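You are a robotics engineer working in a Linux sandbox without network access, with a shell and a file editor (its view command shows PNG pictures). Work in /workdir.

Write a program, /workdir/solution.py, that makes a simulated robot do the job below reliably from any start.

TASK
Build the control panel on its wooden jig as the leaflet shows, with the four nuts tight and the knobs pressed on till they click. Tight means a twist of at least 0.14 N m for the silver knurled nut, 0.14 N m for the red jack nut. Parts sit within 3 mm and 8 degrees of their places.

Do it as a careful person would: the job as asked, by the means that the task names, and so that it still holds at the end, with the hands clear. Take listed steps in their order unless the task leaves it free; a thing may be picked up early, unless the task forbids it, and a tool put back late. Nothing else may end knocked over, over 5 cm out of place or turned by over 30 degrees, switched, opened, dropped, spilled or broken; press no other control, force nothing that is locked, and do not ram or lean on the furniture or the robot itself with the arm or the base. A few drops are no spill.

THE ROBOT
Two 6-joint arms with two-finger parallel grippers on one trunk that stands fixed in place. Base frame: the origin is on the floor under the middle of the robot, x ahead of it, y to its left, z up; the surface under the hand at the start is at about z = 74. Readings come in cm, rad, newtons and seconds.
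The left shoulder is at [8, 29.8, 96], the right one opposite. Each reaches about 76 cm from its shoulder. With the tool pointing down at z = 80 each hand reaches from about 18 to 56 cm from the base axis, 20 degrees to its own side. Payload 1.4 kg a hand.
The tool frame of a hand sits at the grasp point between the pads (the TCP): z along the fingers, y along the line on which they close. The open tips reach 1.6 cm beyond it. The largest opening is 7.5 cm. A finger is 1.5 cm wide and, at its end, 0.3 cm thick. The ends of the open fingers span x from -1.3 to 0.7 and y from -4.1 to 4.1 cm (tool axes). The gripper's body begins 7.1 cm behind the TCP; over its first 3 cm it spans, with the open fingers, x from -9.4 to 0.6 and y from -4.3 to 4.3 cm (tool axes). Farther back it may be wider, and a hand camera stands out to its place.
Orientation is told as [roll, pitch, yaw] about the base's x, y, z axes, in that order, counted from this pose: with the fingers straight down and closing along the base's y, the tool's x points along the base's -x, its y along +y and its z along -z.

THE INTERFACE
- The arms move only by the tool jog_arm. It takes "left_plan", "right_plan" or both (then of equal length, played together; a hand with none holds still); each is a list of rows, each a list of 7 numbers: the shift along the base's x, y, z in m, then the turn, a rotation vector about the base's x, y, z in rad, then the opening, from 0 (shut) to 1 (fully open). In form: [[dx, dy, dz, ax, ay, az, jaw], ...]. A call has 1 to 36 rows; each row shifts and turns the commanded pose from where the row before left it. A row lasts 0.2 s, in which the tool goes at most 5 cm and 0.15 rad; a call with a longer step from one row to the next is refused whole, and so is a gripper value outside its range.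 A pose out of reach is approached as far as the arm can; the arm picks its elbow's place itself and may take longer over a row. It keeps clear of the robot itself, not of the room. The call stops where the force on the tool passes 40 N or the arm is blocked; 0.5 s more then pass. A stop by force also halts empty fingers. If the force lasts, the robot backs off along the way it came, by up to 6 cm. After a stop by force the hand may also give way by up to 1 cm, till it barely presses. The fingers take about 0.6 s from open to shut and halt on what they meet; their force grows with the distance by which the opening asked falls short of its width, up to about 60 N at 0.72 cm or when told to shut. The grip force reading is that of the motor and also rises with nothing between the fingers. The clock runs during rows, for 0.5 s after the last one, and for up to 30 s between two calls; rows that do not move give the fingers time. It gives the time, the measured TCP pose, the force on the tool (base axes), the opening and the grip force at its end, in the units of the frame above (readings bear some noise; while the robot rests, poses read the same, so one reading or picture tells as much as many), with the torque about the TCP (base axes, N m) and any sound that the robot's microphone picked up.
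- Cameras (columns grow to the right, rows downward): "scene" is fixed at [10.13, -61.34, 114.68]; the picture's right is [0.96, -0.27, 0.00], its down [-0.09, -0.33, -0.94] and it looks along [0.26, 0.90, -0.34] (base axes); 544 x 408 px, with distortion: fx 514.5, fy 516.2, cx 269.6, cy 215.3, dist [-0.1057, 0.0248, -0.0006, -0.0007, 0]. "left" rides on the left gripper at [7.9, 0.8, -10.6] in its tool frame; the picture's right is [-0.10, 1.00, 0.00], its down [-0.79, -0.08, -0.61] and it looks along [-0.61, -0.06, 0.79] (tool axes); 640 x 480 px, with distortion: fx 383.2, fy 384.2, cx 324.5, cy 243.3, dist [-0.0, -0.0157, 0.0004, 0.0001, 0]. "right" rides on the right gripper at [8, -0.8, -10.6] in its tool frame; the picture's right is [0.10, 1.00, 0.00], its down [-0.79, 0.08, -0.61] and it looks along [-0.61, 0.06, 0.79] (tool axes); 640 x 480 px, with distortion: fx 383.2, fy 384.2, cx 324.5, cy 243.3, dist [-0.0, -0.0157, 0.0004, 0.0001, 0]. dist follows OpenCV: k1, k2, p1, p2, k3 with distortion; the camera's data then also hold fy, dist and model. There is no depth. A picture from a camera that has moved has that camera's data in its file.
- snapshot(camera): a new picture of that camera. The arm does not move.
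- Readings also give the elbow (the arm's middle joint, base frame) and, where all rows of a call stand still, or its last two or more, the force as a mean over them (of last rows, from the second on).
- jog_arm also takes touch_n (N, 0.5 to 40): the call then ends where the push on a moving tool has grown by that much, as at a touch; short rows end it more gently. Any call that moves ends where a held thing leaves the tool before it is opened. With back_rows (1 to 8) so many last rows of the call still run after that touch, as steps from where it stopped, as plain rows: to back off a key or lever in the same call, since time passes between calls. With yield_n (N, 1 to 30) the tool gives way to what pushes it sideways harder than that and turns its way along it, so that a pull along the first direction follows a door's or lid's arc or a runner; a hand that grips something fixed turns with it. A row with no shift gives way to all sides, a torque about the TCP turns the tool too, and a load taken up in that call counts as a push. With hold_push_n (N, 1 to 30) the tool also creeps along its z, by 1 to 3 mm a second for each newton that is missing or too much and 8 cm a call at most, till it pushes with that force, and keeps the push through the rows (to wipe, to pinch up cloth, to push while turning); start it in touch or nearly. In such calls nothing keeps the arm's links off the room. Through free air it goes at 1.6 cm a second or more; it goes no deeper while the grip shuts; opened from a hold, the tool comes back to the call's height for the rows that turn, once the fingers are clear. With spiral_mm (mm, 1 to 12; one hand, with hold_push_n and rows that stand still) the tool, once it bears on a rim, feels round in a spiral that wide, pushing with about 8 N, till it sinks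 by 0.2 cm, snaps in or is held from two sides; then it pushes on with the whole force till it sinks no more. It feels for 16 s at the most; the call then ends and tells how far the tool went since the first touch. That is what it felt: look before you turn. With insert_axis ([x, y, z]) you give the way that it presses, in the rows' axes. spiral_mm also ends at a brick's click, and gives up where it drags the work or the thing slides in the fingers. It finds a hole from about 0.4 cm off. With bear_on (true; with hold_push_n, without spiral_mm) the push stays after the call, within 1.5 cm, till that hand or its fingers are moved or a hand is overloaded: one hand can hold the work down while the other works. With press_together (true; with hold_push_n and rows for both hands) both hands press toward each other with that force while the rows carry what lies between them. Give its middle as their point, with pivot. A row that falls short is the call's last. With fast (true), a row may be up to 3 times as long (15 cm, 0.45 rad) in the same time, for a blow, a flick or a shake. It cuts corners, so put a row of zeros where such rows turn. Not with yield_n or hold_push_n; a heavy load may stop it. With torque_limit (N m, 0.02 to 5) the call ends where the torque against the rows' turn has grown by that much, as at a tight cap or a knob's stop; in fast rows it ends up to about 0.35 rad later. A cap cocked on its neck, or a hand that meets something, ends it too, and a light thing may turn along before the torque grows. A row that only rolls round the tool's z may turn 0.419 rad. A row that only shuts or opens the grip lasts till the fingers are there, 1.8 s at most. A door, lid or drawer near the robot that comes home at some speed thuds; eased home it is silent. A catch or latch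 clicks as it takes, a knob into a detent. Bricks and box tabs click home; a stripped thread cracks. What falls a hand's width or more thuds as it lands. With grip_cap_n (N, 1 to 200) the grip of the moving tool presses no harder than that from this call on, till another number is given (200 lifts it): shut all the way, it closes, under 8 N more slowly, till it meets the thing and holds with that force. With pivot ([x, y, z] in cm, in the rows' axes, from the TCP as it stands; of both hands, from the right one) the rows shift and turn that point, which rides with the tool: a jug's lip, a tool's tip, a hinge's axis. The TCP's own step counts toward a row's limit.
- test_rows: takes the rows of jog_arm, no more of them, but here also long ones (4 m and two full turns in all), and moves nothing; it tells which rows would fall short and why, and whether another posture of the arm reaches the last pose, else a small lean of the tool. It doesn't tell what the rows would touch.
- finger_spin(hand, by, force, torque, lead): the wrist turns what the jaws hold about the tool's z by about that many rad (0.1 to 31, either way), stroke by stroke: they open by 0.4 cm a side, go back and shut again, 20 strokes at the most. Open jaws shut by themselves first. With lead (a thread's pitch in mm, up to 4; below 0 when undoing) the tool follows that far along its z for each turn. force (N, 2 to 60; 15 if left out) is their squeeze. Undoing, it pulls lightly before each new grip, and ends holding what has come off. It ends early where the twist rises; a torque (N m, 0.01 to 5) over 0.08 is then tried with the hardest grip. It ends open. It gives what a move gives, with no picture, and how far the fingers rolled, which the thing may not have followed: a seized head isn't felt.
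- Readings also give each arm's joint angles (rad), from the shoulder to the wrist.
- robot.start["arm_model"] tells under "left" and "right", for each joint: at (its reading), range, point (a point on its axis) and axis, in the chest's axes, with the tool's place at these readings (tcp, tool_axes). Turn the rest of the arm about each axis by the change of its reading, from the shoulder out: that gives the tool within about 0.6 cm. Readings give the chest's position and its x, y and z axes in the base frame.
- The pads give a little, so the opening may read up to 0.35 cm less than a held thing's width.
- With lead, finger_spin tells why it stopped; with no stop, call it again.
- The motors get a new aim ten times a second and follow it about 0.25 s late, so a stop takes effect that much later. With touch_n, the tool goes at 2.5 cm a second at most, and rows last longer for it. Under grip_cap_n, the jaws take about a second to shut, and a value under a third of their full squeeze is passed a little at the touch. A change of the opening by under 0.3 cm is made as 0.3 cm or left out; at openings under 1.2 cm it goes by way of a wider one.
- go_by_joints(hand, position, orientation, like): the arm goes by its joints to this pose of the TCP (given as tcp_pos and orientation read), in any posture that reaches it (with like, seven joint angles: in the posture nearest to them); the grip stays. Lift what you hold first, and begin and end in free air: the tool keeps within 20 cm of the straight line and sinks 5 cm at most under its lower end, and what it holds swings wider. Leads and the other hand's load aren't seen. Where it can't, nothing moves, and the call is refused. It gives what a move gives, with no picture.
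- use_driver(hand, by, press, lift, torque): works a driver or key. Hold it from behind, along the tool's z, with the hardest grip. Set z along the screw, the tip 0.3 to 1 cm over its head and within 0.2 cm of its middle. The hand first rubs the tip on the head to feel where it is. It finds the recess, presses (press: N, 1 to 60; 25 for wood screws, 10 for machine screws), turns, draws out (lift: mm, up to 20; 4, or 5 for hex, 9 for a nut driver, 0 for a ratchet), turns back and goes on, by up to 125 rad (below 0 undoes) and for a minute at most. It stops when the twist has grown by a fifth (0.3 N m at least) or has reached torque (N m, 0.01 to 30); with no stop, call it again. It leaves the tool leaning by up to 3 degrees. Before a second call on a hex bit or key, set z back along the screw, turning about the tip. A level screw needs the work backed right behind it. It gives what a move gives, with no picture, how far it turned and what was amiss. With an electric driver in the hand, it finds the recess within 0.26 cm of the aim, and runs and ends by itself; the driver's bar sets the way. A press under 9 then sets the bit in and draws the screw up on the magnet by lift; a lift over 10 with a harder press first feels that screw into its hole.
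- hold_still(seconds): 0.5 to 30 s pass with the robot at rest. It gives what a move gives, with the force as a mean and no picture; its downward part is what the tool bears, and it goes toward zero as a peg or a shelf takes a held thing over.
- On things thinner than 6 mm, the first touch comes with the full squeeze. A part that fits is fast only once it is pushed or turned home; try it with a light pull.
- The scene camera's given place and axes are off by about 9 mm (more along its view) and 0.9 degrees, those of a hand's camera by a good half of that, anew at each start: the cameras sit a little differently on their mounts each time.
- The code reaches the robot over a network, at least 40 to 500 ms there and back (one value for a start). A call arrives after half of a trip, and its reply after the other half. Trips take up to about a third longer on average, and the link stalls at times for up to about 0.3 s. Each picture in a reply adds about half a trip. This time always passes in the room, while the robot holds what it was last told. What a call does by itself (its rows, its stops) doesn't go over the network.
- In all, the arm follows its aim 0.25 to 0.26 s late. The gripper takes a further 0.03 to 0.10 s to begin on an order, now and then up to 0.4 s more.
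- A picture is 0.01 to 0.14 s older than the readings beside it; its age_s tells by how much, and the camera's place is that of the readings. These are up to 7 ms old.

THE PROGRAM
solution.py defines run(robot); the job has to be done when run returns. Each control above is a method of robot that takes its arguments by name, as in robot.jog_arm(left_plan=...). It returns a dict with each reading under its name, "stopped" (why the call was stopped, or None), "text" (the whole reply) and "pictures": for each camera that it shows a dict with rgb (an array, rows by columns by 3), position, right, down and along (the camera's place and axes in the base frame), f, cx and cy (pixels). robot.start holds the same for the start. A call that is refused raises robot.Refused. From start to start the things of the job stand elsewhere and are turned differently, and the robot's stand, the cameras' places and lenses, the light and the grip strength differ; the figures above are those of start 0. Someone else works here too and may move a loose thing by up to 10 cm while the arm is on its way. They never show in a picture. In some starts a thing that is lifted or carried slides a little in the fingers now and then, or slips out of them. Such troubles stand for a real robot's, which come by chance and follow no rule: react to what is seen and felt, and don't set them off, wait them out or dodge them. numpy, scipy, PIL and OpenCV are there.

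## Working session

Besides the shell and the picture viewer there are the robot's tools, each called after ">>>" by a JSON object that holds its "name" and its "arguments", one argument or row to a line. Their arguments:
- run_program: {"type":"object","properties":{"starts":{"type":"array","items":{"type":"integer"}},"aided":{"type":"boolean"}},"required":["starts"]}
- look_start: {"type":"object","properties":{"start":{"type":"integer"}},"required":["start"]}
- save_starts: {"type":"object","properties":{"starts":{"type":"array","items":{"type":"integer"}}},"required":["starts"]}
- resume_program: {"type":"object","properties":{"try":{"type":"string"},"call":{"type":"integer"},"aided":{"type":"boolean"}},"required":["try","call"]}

Start 0 reads:
time: 0.0
left_tcp_pos: [33.85, 27.19, 98.99]
left_orientation: [0.002, -0.009, -0.002]
left_contact_force: [-0.1, -0.5, 0.7]
left_wrist_torque: [0.01, 0.04, -0.03]
left_opening: 7.51
left_finger_force: 0.0
left_joint angles: [0.087, 0.19, 0.0, 1.576, 1.368, 1.573, 0.086]
left_elbow: [13.01, 29.4, 121.91]
right_tcp_pos: [27.27, 0.27, 96.31]
right_orientation: [0.005, 0.003, 0.004]
right_contact_force: [0.1, 0.4, 0.6]
right_wrist_torque: [0.0, -0.03, -0.01]
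right_opening: 7.51
right_finger_force: 0.0
right_joint angles: [0.866, 0.492, 0.0, 1.278, 1.37, 1.566, 0.862]
right_elbow: [15.42, -19.0, 119.29]
chest position: [-0.01, -0.01, 96.01]
chest axes: [[1.0, 0.0, 0.0], [0.0, 1.0, 0.0], [0.0, 0.0, 1.0]]
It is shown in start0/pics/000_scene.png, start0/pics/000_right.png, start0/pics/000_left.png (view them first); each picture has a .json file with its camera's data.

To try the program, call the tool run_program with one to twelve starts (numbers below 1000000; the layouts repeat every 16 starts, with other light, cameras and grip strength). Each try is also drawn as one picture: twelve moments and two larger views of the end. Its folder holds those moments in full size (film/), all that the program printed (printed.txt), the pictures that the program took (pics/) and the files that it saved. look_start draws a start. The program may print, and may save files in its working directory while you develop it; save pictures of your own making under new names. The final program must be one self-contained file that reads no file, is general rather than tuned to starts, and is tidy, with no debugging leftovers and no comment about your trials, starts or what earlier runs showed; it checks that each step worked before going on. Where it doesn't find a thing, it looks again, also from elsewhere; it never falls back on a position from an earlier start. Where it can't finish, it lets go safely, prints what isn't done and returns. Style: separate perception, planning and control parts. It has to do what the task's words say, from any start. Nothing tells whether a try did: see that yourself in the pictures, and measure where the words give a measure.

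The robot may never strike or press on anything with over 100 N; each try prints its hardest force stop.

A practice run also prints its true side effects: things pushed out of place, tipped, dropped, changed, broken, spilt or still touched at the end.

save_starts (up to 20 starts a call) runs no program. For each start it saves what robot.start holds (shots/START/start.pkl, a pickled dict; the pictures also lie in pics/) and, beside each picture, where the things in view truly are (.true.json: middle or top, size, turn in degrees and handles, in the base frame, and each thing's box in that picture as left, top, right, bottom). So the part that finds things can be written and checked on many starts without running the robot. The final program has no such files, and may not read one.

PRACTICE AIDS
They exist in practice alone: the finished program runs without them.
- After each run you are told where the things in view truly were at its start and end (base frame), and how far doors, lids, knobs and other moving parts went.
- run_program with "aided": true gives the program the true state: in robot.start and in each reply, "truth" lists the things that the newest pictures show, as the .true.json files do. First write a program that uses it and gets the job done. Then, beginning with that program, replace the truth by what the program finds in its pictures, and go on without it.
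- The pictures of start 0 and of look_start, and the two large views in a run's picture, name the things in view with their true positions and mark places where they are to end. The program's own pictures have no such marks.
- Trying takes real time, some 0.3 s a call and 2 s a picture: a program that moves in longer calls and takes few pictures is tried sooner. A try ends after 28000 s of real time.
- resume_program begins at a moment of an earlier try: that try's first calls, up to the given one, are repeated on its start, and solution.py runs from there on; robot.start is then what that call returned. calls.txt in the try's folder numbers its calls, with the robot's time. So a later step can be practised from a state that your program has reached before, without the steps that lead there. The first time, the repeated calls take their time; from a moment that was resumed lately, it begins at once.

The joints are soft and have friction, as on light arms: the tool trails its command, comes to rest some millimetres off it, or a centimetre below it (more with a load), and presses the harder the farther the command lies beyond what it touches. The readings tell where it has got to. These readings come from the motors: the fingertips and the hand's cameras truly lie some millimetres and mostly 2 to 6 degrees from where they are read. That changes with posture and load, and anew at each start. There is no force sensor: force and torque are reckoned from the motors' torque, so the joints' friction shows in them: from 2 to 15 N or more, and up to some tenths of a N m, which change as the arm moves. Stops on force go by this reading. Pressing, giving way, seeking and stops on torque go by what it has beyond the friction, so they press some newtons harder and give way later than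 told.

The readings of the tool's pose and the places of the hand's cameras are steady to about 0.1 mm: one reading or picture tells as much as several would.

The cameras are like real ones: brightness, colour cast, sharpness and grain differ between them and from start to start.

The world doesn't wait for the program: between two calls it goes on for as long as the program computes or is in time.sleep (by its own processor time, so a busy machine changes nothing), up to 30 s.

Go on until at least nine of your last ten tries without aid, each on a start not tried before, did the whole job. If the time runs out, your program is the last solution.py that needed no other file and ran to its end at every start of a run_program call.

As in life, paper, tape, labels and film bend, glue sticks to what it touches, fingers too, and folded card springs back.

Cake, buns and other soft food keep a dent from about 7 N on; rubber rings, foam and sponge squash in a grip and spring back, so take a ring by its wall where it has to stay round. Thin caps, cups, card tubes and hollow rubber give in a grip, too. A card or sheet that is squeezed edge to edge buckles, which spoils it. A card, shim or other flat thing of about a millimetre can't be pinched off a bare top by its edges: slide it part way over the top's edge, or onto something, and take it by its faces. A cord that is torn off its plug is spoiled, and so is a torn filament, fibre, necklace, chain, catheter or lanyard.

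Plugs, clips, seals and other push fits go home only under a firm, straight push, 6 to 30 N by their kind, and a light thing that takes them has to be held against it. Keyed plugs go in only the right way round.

```bash
cd /workdir; ls -laR . | head -50; for f in start0/pics/*.json; do echo $f; cat $f; echo; done; nproc; free -g; python3 -V
```

```text
.:
total 16
drwxr-xr-x  4 agent agent 4096 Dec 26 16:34 .
drwxr-xr-x 22 root  root  4096 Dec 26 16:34 ..
drwxr-xr-x  2 agent agent 4096 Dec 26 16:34 pics
drwxr-xr-x  3 agent agent 4096 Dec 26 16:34 start0

./pics:
total 8
drwxr-xr-x 2 agent agent 4096 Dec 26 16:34 .
drwxr-xr-x 4 agent agent 4096 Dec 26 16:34 ..

./start0:
total 12
drwxr-xr-x 3 agent agent 4096 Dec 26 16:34 .
drwxr-xr-x 4 agent agent 4096 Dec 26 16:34 ..
drwxr-xr-x 2 agent agent 4096 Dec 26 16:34 pics

./start0/pics:
total 1128
drwxr-xr-x 2 agent agent   4096 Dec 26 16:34 .
drwxr-xr-x 3 agent agent   4096 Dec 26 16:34 ..
-rw-r--r-- 1 agent agent    271 Jan  1  1970 000_left.json
-rw-r--r-- 1 agent agent 410632 Jan  1  1970 000_left.png
-rw-r--r-- 1 agent agent    272 Jan  1  1970 000_right.json
-rw-r--r-- 1 agent agent 364801 Jan  1  1970 000_right.png
-rw-r--r-- 1 agent agent    277 Jan  1  1970 000_scene.json
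-rw-r--r-- 1 agent agent 351720 Jan  1  1970 000_scene.png
start0/pics/000_left.json
{"position": [25.76, 27.93, 109.57], "right": [0.099, 0.9951, 0.0015], "down": [0.7815, -0.0787, 0.6189], "along": [0.616, -0.0601, -0.7854], "f": 383.2, "cx": 324.5, "cy": 243.3, "fy": 384.2, "dist": [-0.0, -0.0157, 0.0004, 0.0001, 0], "model": "radial", "age_s": 0.017}
start0/pics/000_right.json
{"position": [19.34, -0.59, 107.09], "right": [-0.1008, 0.9949, 0.0047], "down": [0.7881, 0.0769, 0.6107], "along": [0.6072, 0.0653, -0.7919], "f": 383.2, "cx": 324.5, "cy": 243.3, "fy": 384.2, "dist": [-0.0, -0.0157, 0.0004, 0.0001, 0], "model": "radial", "age_s": 0.036}
start0/pics/000_scene.json
{"position": [10.13, -61.34, 114.68], "right": [0.9618, -0.2737, 0.0], "down": [-0.0929, -0.3266, -0.9406], "along": [0.2574, 0.9047, -0.3396], "f": 514.5, "cx": 269.6, "cy": 215.3, "fy": 516.2, "dist": [-0.1057, 0.0248, -0.0006, -0.0007, 0], "model": "radial", "age_s": 0.091}
2
               total        used        free      shared  buff/cache   available
Mem:               3           0           3           0           0           3
Swap:              0           0           0
Python 3.13.15
```

View /workdir/start0/pics/000_scene.png

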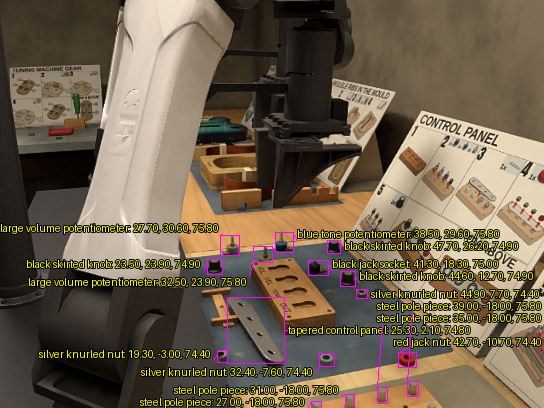

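View /workdir/start0/pics/000_right.png

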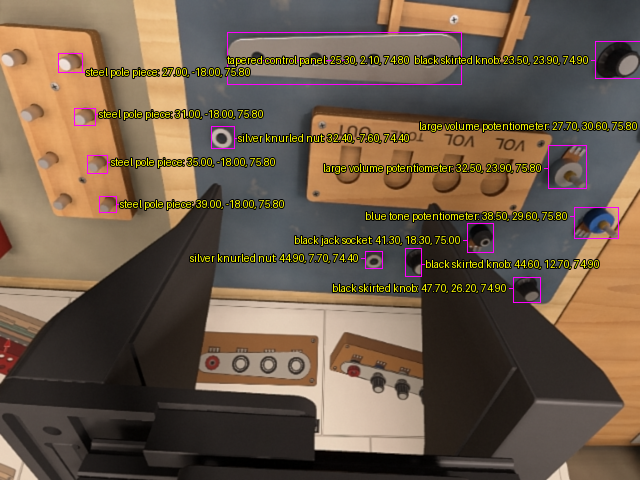

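View /workdir/start0/pics/000_left.png

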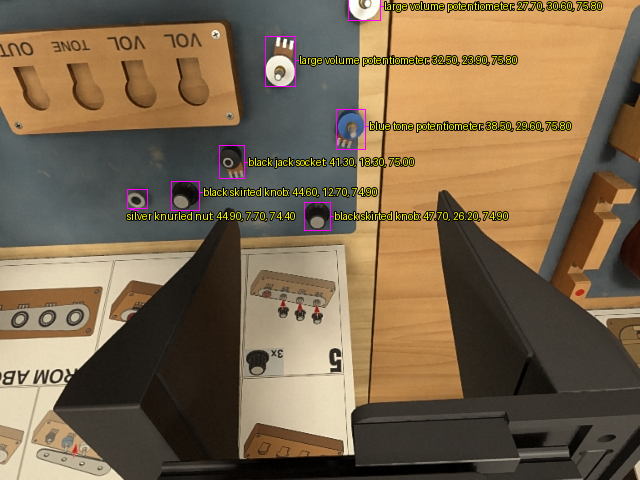

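>>> {"name": "save_starts", "arguments": {
  "starts": [0,1,2,3,4,5,6,7,8,9,10,11,12,13,14,15]
}}

```text
shots/0: start.pkl, pics/000_scene.true.json, pics/000_right.true.json, pics/000_left.true.json
shots/1: start.pkl, pics/000_scene.true.json, pics/000_right.true.json, pics/000_left.true.json
shots/2: start.pkl, pics/000_scene.true.json, pics/000_right.true.json, pics/000_left.true.json
shots/3: start.pkl, pics/000_scene.true.json, pics/000_right.true.json, pics/000_left.true.json
shots/4: start.pkl, pics/000_scene.true.json, pics/000_right.true.json, pics/000_left.true.json
shots/5: start.pkl, pics/000_scene.true.json, pics/000_right.true.json, pics/000_left.true.json
shots/6: start.pkl, pics/000_scene.true.json, pics/000_right.true.json, pics/000_left.true.json
shots/7: start.pkl, pics/000_scene.true.json, pics/000_right.true.json, pics/000_left.true.json
shots/8: start.pkl, pics/000_scene.true.json, pics/000_right.true.json, pics/000_left.true.json
shots/9: start.pkl, pics/000_scene.true.json, pics/000_right.true.json, pics/000_left.true.json
shots/10: start.pkl, pics/000_scene.true.json, pics/000_right.true.json, pics/000_left.true.json
shots/11: start.pkl, pics/000_scene.true.json, pics/000_right.true.json, pics/000_left.true.json
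shots/12: start.pkl, pics/000_scene.true.json, pics/000_right.true.json, pics/000_left.true.json
shots/13: start.pkl, pics/000_scene.true.json, pics/000_right.true.json, pics/000_left.true.json
shots/14: start.pkl, pics/000_scene.true.json, pics/000_right.true.json, pics/000_left.true.json
shots/15: start.pkl, pics/000_scene.true.json, pics/000_right.true.json, pics/000_left.true.json
```

```bash
cd /workdir; ls shots/0 shots/0/pics; cat shots/0/pics/000_right.true.json; echo; cat shots/0/pics/000_scene.true.json; echo; python3 -c "
import pickle
d=pickle.load(open('shots/0/start.pkl','rb'))
for k,v in d.items():
    if k=='pictures':
        for c,p in v.items(): print(c,{a:(b if a!='rgb' else b.shape) for a,b in p.items()})
    else: print(k,repr(v))
"; pip list 2>/dev/null
```

```text
shots/0:
pics
start.pkl

shots/0/pics:
000_left.json
000_left.png
000_left.true.json
000_right.json
000_right.png
000_right.true.json
000_scene.json
000_scene.png
000_scene.true.json
{"time_s": 0.0, "things": [{"name": "large volume potentiometer", "centre": [27.7, 30.6, 75.8], "size": [2.4, 3.5, 3.6], "yaw": -83.0, "tilt": 0, "foot_top_z": [74.0, 77.6], "box": [642, 113, 654, 143]}, {"name": "large volume potentiometer", "centre": [32.5, 23.9, 75.8], "size": [2.4, 3.5, 3.6], "yaw": -105.0, "tilt": 0, "foot_top_z": [74.0, 77.6], "box": [548, 145, 586, 188]}, {"name": "blue tone potentiometer", "centre": [38.5, 29.6, 75.8], "size": [2.4, 3.5, 3.6], "yaw": 72.0, "tilt": 0, "foot_top_z": [74.0, 77.6], "box": [574, 207, 618, 238]}, {"name": "black jack socket", "centre": [41.3, 18.3, 75.0], "size": [2.0, 3.3, 2.1], "yaw": 94.0, "tilt": 0, "foot_top_z": [74.0, 76.1], "box": [467, 223, 493, 252]}, {"name": "tapered control panel", "centre": [25.3, 2.1, 74.8], "size": [17.7, 4.1, 0.2], "yaw":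 -86.0, "tilt": 24, "foot_top_z": [73.8, 75.9], "box": [227, 32, 461, 84]}, {"name": "silver knurled nut", "centre": [44.9, 7.7, 74.4], "size": [1.8, 1.7, 0.8], "yaw": -10.0, "tilt": 0, "foot_top_z": [74.0, 74.8], "box": [365, 251, 382, 268]}, {"name": "silver knurled nut", "centre": [32.4, -7.6, 74.4], "size": [1.8, 1.7, 0.8], "yaw": -179.0, "tilt": 0, "foot_top_z": [74.0, 74.8], "box": [211, 126, 234, 148]}, {"name": "silver knurled nut", "centre": [19.3, -3.0, 74.4], "size": [1.8, 1.7, 0.8], "yaw": 29.0, "tilt": 0, "foot_top_z": [74.0, 74.8]}, {"name": "red jack nut", "centre": [42.7, -10.7, 74.4], "size": [2.2, 2.1, 0.8], "yaw": -179.0, "tilt": 0, "foot_top_z": [74.0, 74.8]}, {"name": "black skirted knob", "centre": [44.6, 12.7, 74.9], "size": [2.7, 2.7, 1.8], "yaw": 166.0, "tilt": 0, "foot_top_z": [74.0, 75.8], "box": [405, 248, 421, 276]}, {"name": "black skirted knob", "centre": [23.5, 23.9, 74.9], "size": [2.7, 2.7, 1.8], "yaw": -32.0, "tilt": 0, "foot_top_z": [74.0, 75.8], "box": [595, 41, 641, 78]}, {"name": "black skirted knob", "centre": [47.7, 26.2, 74.9], "size": [2.7, 2.7, 1.8], "yaw": -9.0, "tilt": 0, "foot_top_z": [74.0, 75.8], "box": [513, 277, 540, 302]}, {"name": "steel pole piece", "centre": [27.0, -18.0, 75.8], "size": [1.0, 1.0, 2.1], "yaw": -90.0, "tilt": 0, "foot_top_z": [74.8, 76.9], "box": [58, 53, 82, 72]}, {"name": "steel pole piece", "centre": [31.0, -18.0, 75.8], "size": [1.0, 1.0, 2.1], "yaw": -90.0, "tilt": 0, "foot_top_z": [74.8, 76.9], "box": [74, 108, 95, 125]}, {"name": "steel pole piece", "centre": [35.0, -18.0, 75.8], "size": [1.0, 1.0, 2.1], "yaw": -90.0, "tilt": 0, "foot_top_z": [74.8, 76.9], "box": [87, 155, 107, 173]}, {"name": "steel pole piece", "centre": [39.0, -18.0, 75.8], "size": [1.0, 1.0, 2.1], "yaw": -90.0, "tilt": 0, "foot_top_z":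 [74.8, 76.9], "box": [99, 196, 116, 212]}]}
{"time_s": 0.0, "things": [{"name": "large volume potentiometer", "centre": [27.7, 30.6, 75.8], "size": [2.4, 3.5, 3.6], "yaw": -83.0, "tilt": 0, "foot_top_z": [74.0, 77.6], "box": [220, 235, 239, 255]}, {"name": "large volume potentiometer", "centre": [32.5, 23.9, 75.8], "size": [2.4, 3.5, 3.6], "yaw": -105.0, "tilt": 0, "foot_top_z": [74.0, 77.6], "box": [253, 246, 272, 262]}, {"name": "blue tone potentiometer", "centre": [38.5, 29.6, 75.8], "size": [2.4, 3.5, 3.6], "yaw": 72.0, "tilt": 0, "foot_top_z": [74.0, 77.6], "box": [275, 232, 293, 252]}, {"name": "black jack socket", "centre": [41.3, 18.3, 75.0], "size": [2.0, 3.3, 2.1], "yaw": 94.0, "tilt": 0, "foot_top_z": [74.0, 76.1], "box": [308, 260, 328, 275]}, {"name": "tapered control panel", "centre": [25.3, 2.1, 74.8], "size": [17.7, 4.1, 0.2], "yaw": -86.0, "tilt": 24, "foot_top_z": [73.8, 75.9], "box": [227, 297, 284, 363]}, {"name": "silver knurled nut", "centre": [44.9, 7.7, 74.4], "size": [1.8, 1.7, 0.8], "yaw": -10.0, "tilt": 0, "foot_top_z": [74.0, 74.8], "box": [356, 289, 367, 298]}, {"name": "silver knurled nut", "centre": [32.4, -7.6, 74.4], "size": [1.8, 1.7, 0.8], "yaw": -179.0, "tilt": 0, "foot_top_z": [74.0, 74.8], "box": [319, 353, 334, 366]}, {"name": "silver knurled nut", "centre": [19.3, -3.0, 74.4], "size": [1.8, 1.7, 0.8], "yaw": 29.0, "tilt": 0, "foot_top_z": [74.0, 74.8], "box": [217, 350, 227, 362]}, {"name": "red jack nut", "centre": [42.7, -10.7, 74.4], "size": [2.2, 2.1, 0.8], "yaw": -179.0, "tilt": 0, "foot_top_z": [74.0, 74.8], "box": [398, 352, 416, 367]}, {"name": "black skirted knob", "centre": [44.6, 12.7, 74.9], "size": [2.7, 2.7, 1.8], "yaw": 166.0, "tilt": 0, "foot_top_z": [74.0, 75.8], "box": [340, 271, 355, 286]}, {"name": "black skirted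 knob", "centre": [23.5, 23.9, 74.9], "size": [2.7, 2.7, 1.8], "yaw": -32.0, "tilt": 0, "foot_top_z": [74.0, 75.8], "box": [207, 259, 222, 274]}, {"name": "black skirted knob", "centre": [47.7, 26.2, 74.9], "size": [2.7, 2.7, 1.8], "yaw": -9.0, "tilt": 0, "foot_top_z": [74.0, 75.8], "box": [327, 240, 340, 253]}, {"name": "steel pole piece", "centre": [27.0, -18.0, 75.8], "size": [1.0, 1.0, 2.1], "yaw": -90.0, "tilt": 0, "foot_top_z": [74.8, 76.9], "box": [311, 401, 321, 417]}, {"name": "steel pole piece", "centre": [31.0, -18.0, 75.8], "size": [1.0, 1.0, 2.1], "yaw": -90.0, "tilt": 0, "foot_top_z": [74.8, 76.9], "box": [345, 394, 354, 410]}, {"name": "steel pole piece", "centre": [35.0, -18.0, 75.8], "size": [1.0, 1.0, 2.1], "yaw": -90.0, "tilt": 0, "foot_top_z": [74.8, 76.9], "box": [377, 387, 387, 403]}, {"name": "steel pole piece", "centre": [39.0, -18.0, 75.8], "size": [1.0, 1.0, 2.1], "yaw": -90.0, "tilt": 0, "foot_top_z": [74.8, 76.9], "box": [407, 381, 418, 396]}]}
stopped None
text 'time: 0.0\nleft_tcp_pos: [33.85, 27.19, 98.99]\nleft_orientation: [0.002, -0.009, -0.002]\nleft_contact_force: [-0.1, -0.5, 0.7]\nleft_wrist_torque: [0.01, 0.04, -0.03]\nleft_opening: 7.51\nleft_finger_force: 0.0\nleft_joint angles: [0.087, 0.19, 0.0, 1.576, 1.368, 1.573, 0.086]\nleft_elbow: [13.01, 29.4, 121.91]\nright_tcp_pos: [27.27, 0.27, 96.31]\nright_orientation: [0.005, 0.003, 0.004]\nright_contact_force: [0.1, 0.4, 0.6]\nright_wrist_torque: [0.0, -0.03, -0.01]\nright_opening: 7.51\nright_finger_force: 0.0\nright_joint angles: [0.866, 0.492, 0.0, 1.278, 1.37, 1.566, 0.862]\nright_elbow: [15.42, -19.0, 119.29]\nchest position: [-0.01, -0.01, 96.01]\nchest axes: [[1.0, 0.0, 0.0], [0.0, 1.0, 0.0], [0.0, 0.0, 1.0]]'
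time 0.0
left_tcp_pos [33.85, 27.19, 98.99]
left_orientation [0.002, -0.009, -0.002]
left_contact_force [-0.1, -0.5, 0.7]
left_wrist_torque [0.01, 0.04, -0.03]
left_opening 7.51
left_finger_force 0.0
left_joint angles [0.087, 0.19, 0.0, 1.576, 1.368, 1.573, 0.086]
left_elbow [13.01, 29.4, 121.91]
right_tcp_pos [27.27, 0.27, 96.31]
right_orientation [0.005, 0.003, 0.004]
right_contact_force [0.1, 0.4, 0.6]
right_wrist_torque [0.0, -0.03, -0.01]
right_opening 7.51
right_finger_force 0.0
right_joint angles [0.866, 0.492, 0.0, 1.278, 1.37, 1.566, 0.862]
right_elbow [15.42, -19.0, 119.29]
chest position [-0.01, -0.01, 96.01]
chest axes [[1.0, 0.0, 0.0], [0.0, 1.0, 0.0], [0.0, 0.0, 1.0]]
scene {'position': array([ 10.13, -61.34, 114.68]), 'right': array([ 0.9618, -0.2737,  0.    ]), 'down': array([-0.0929, -0.3266, -0.9406]), 'along': array([ 0.2574,  0.9047, -0.3396]), 'f': 514.5, 'cx': 269.6, 'cy': 215.3, 'fy': 516.2, 'dist': array([-0.1057,  0.0248, -0.0006, -0.0007,  0.    ]), 'model': 'radial', 'age_s': 0.091, 'rgb': (408, 544, 3)}
right {'position': array([ 19.34,  -0.59, 107.09]), 'right': array([-0.1008,  0.9949,  0.0047]), 'down': array([0.7881, 0.0769, 0.6107]), 'along': array([ 0.6072,  0.0653, -0.7919]), 'f': 383.2, 'cx': 324.5, 'cy': 243.3, 'fy': 384.2, 'dist': array([-0.    , -0.0157,  0.0004,  0.0001,  0.    ]), 'model': 'radial', 'age_s': 0.036, 'rgb': (480, 640, 3)}
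left {'position': array([ 25.76,  27.93, 109.57]), 'right': array([0.099 , 0.9951, 0.0015]), 'down': array([ 0.7815, -0.0787,  0.6189]), 'along': array([ 0.616 , -0.0601, -0.7854]), 'f': 383.2, 'cx': 324.5, 'cy': 243.3, 'fy': 384.2, 'dist': array([-0.    , -0.0157,  0.0004,  0.0001,  0.    ]), 'model': 'radial', 'age_s': 0.017, 'rgb': (480, 640, 3)}
arm_model {'left': {'at': [0.08796, 0.19007, 0.0, 1.57551, 1.36799, 1.57254, 0.0857], 'range': [[-2.58309, 3.01942], [-1.53589, 2.05949], [0.0, 0.0], [0.03491, 3.05433], [-1.53589, 1.53589], [0.03491, 3.10669], [-2.05949, 2.05949]], 'point': [[6.0, 30.0, -4.09], [7.99, 29.82, 0.0], [7.99, 29.82, 0.0], [12.96, 29.38, 25.92], [38.06, 27.17, 27.07], [42.06, 26.82, 19.7], [38.15, 27.17, 16.14]], 'axis': [[0.0, 0.0, -1.0], [0.0879, 0.9961, 0.0], [0.0, 0.0, 0.0], [0.0879, 0.9961, 0.0], [0.0879, 0.9961, 0.0], [0.9961, -0.0879, 0.0081], [-0.0082, -0.001, 1.0]], 'slides': [False, False, False, False, False, False, False], 'tcp': [33.86, 27.19, 3.0], 'tool_axes': [[-1.0, 0.0024, -0.0082], [0.0024, 1.0, 0.001], [0.0082, 0.001, -1.0]]}, 'right': {'at': [0.86551, 0.49166, 0.0, 1.27793, 1.37043, 1.56556, 0.86289], 'range': [[-2.58309, 3.01942], [-1.53589, 2.05949], [0.0, 0.0], [0.03491, 3.05433], [-1.53589, 1.53589], [0.03491, 3.10669], [-2.05949, 2.05949]], 'point': [[6.0, -30.0, -4.09], [7.29, -28.48, 0.0], [7.29, -28.48, 0.0], [15.37, -18.99, 23.27], [31.71, 0.2, 24.32], [34.28, 3.22, 16.92], [31.71, 0.23, 13.39]], 'axis': [[0.0, 0.0, 1.0], [-0.7615, 0.6482, 0.0], [0.0, 0.0, 0.0], [-0.7615, 0.6482, 0.0], [-0.7615, 0.6482, 0.0], [-0.6482, -0.7615, -0.0016], [-0.003, 0.0046, -1.0]], 'slides': [False, False, False, False, False, False, False], 'tcp': [27.27, 0.28, 0.3], 'tool_axes': [[-1.0, -0.0027, 0.003], [-0.0027, 1.0, 0.0046], [-0.003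, 0.0046, -1.0]]}}
```

```bash
cd /workdir; mkdir -p v; cat > mont.py <<'E'
import pickle, numpy as np, cv2, sys
def load(s): return pickle.load(open(f'shots/{s}/start.pkl','rb'))
for cam in ['scene','right','left']:
    for g in range(2):
        ims=[]
        for s in range(g*8,g*8+8):
            im=load(s)['pictures'][cam]['rgb'].copy()
            cv2.putText(im,str(s),(5,25),0,0.8,(255,255,0),2)
            ims.append(im)
        ims.append(ims[0]*0)
        m=np.vstack([np.hstack(ims[i*3:i*3+3]) for i in range(3)])
        cv2.imwrite(f'v/m_{cam}{g}.png',m[...,::-1])
E
python3 mont.py; python3 -c "
import numpy,scipy,cv2,PIL; print(numpy.__version__,scipy.__version__,cv2.__version__,PIL.__version__)"; python3 -c "import torch" ; python3 -c "import sklearn"; python3 -c "import matplotlib"; python3 -c "import numba"; which gcc g++ cc
```

```text
2.3.5 1.16.1 4.12.0 12.3.0Traceback (most recent call last):
  File "<string>", line 1, in <module>
    import torch
ModuleNotFoundError: No module named 'torch'
Traceback (most recent call last):
  File "<string>", line 1, in <module>
    import sklearn
ModuleNotFoundError: No module named 'sklearn'
Traceback (most recent call last):
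  File "<string>", line 1, in <module>
    import matplotlib
ModuleNotFoundError: No module named 'matplotlib'
Traceback (most recent call last):
  File "<string>", line 1, in <module>
    import numba
ModuleNotFoundError: No module named 'numba'
which: no gcc in (/usr/local/sbin:/usr/local/bin:/usr/sbin:/usr/bin:/sbin:/bin)
which: no g++ in (/usr/local/sbin:/usr/local/bin:/usr/sbin:/usr/bin:/sbin:/bin)
which: no cc in (/usr/local/sbin:/usr/local/bin:/usr/sbin:/usr/bin:/sbin:/bin)
```

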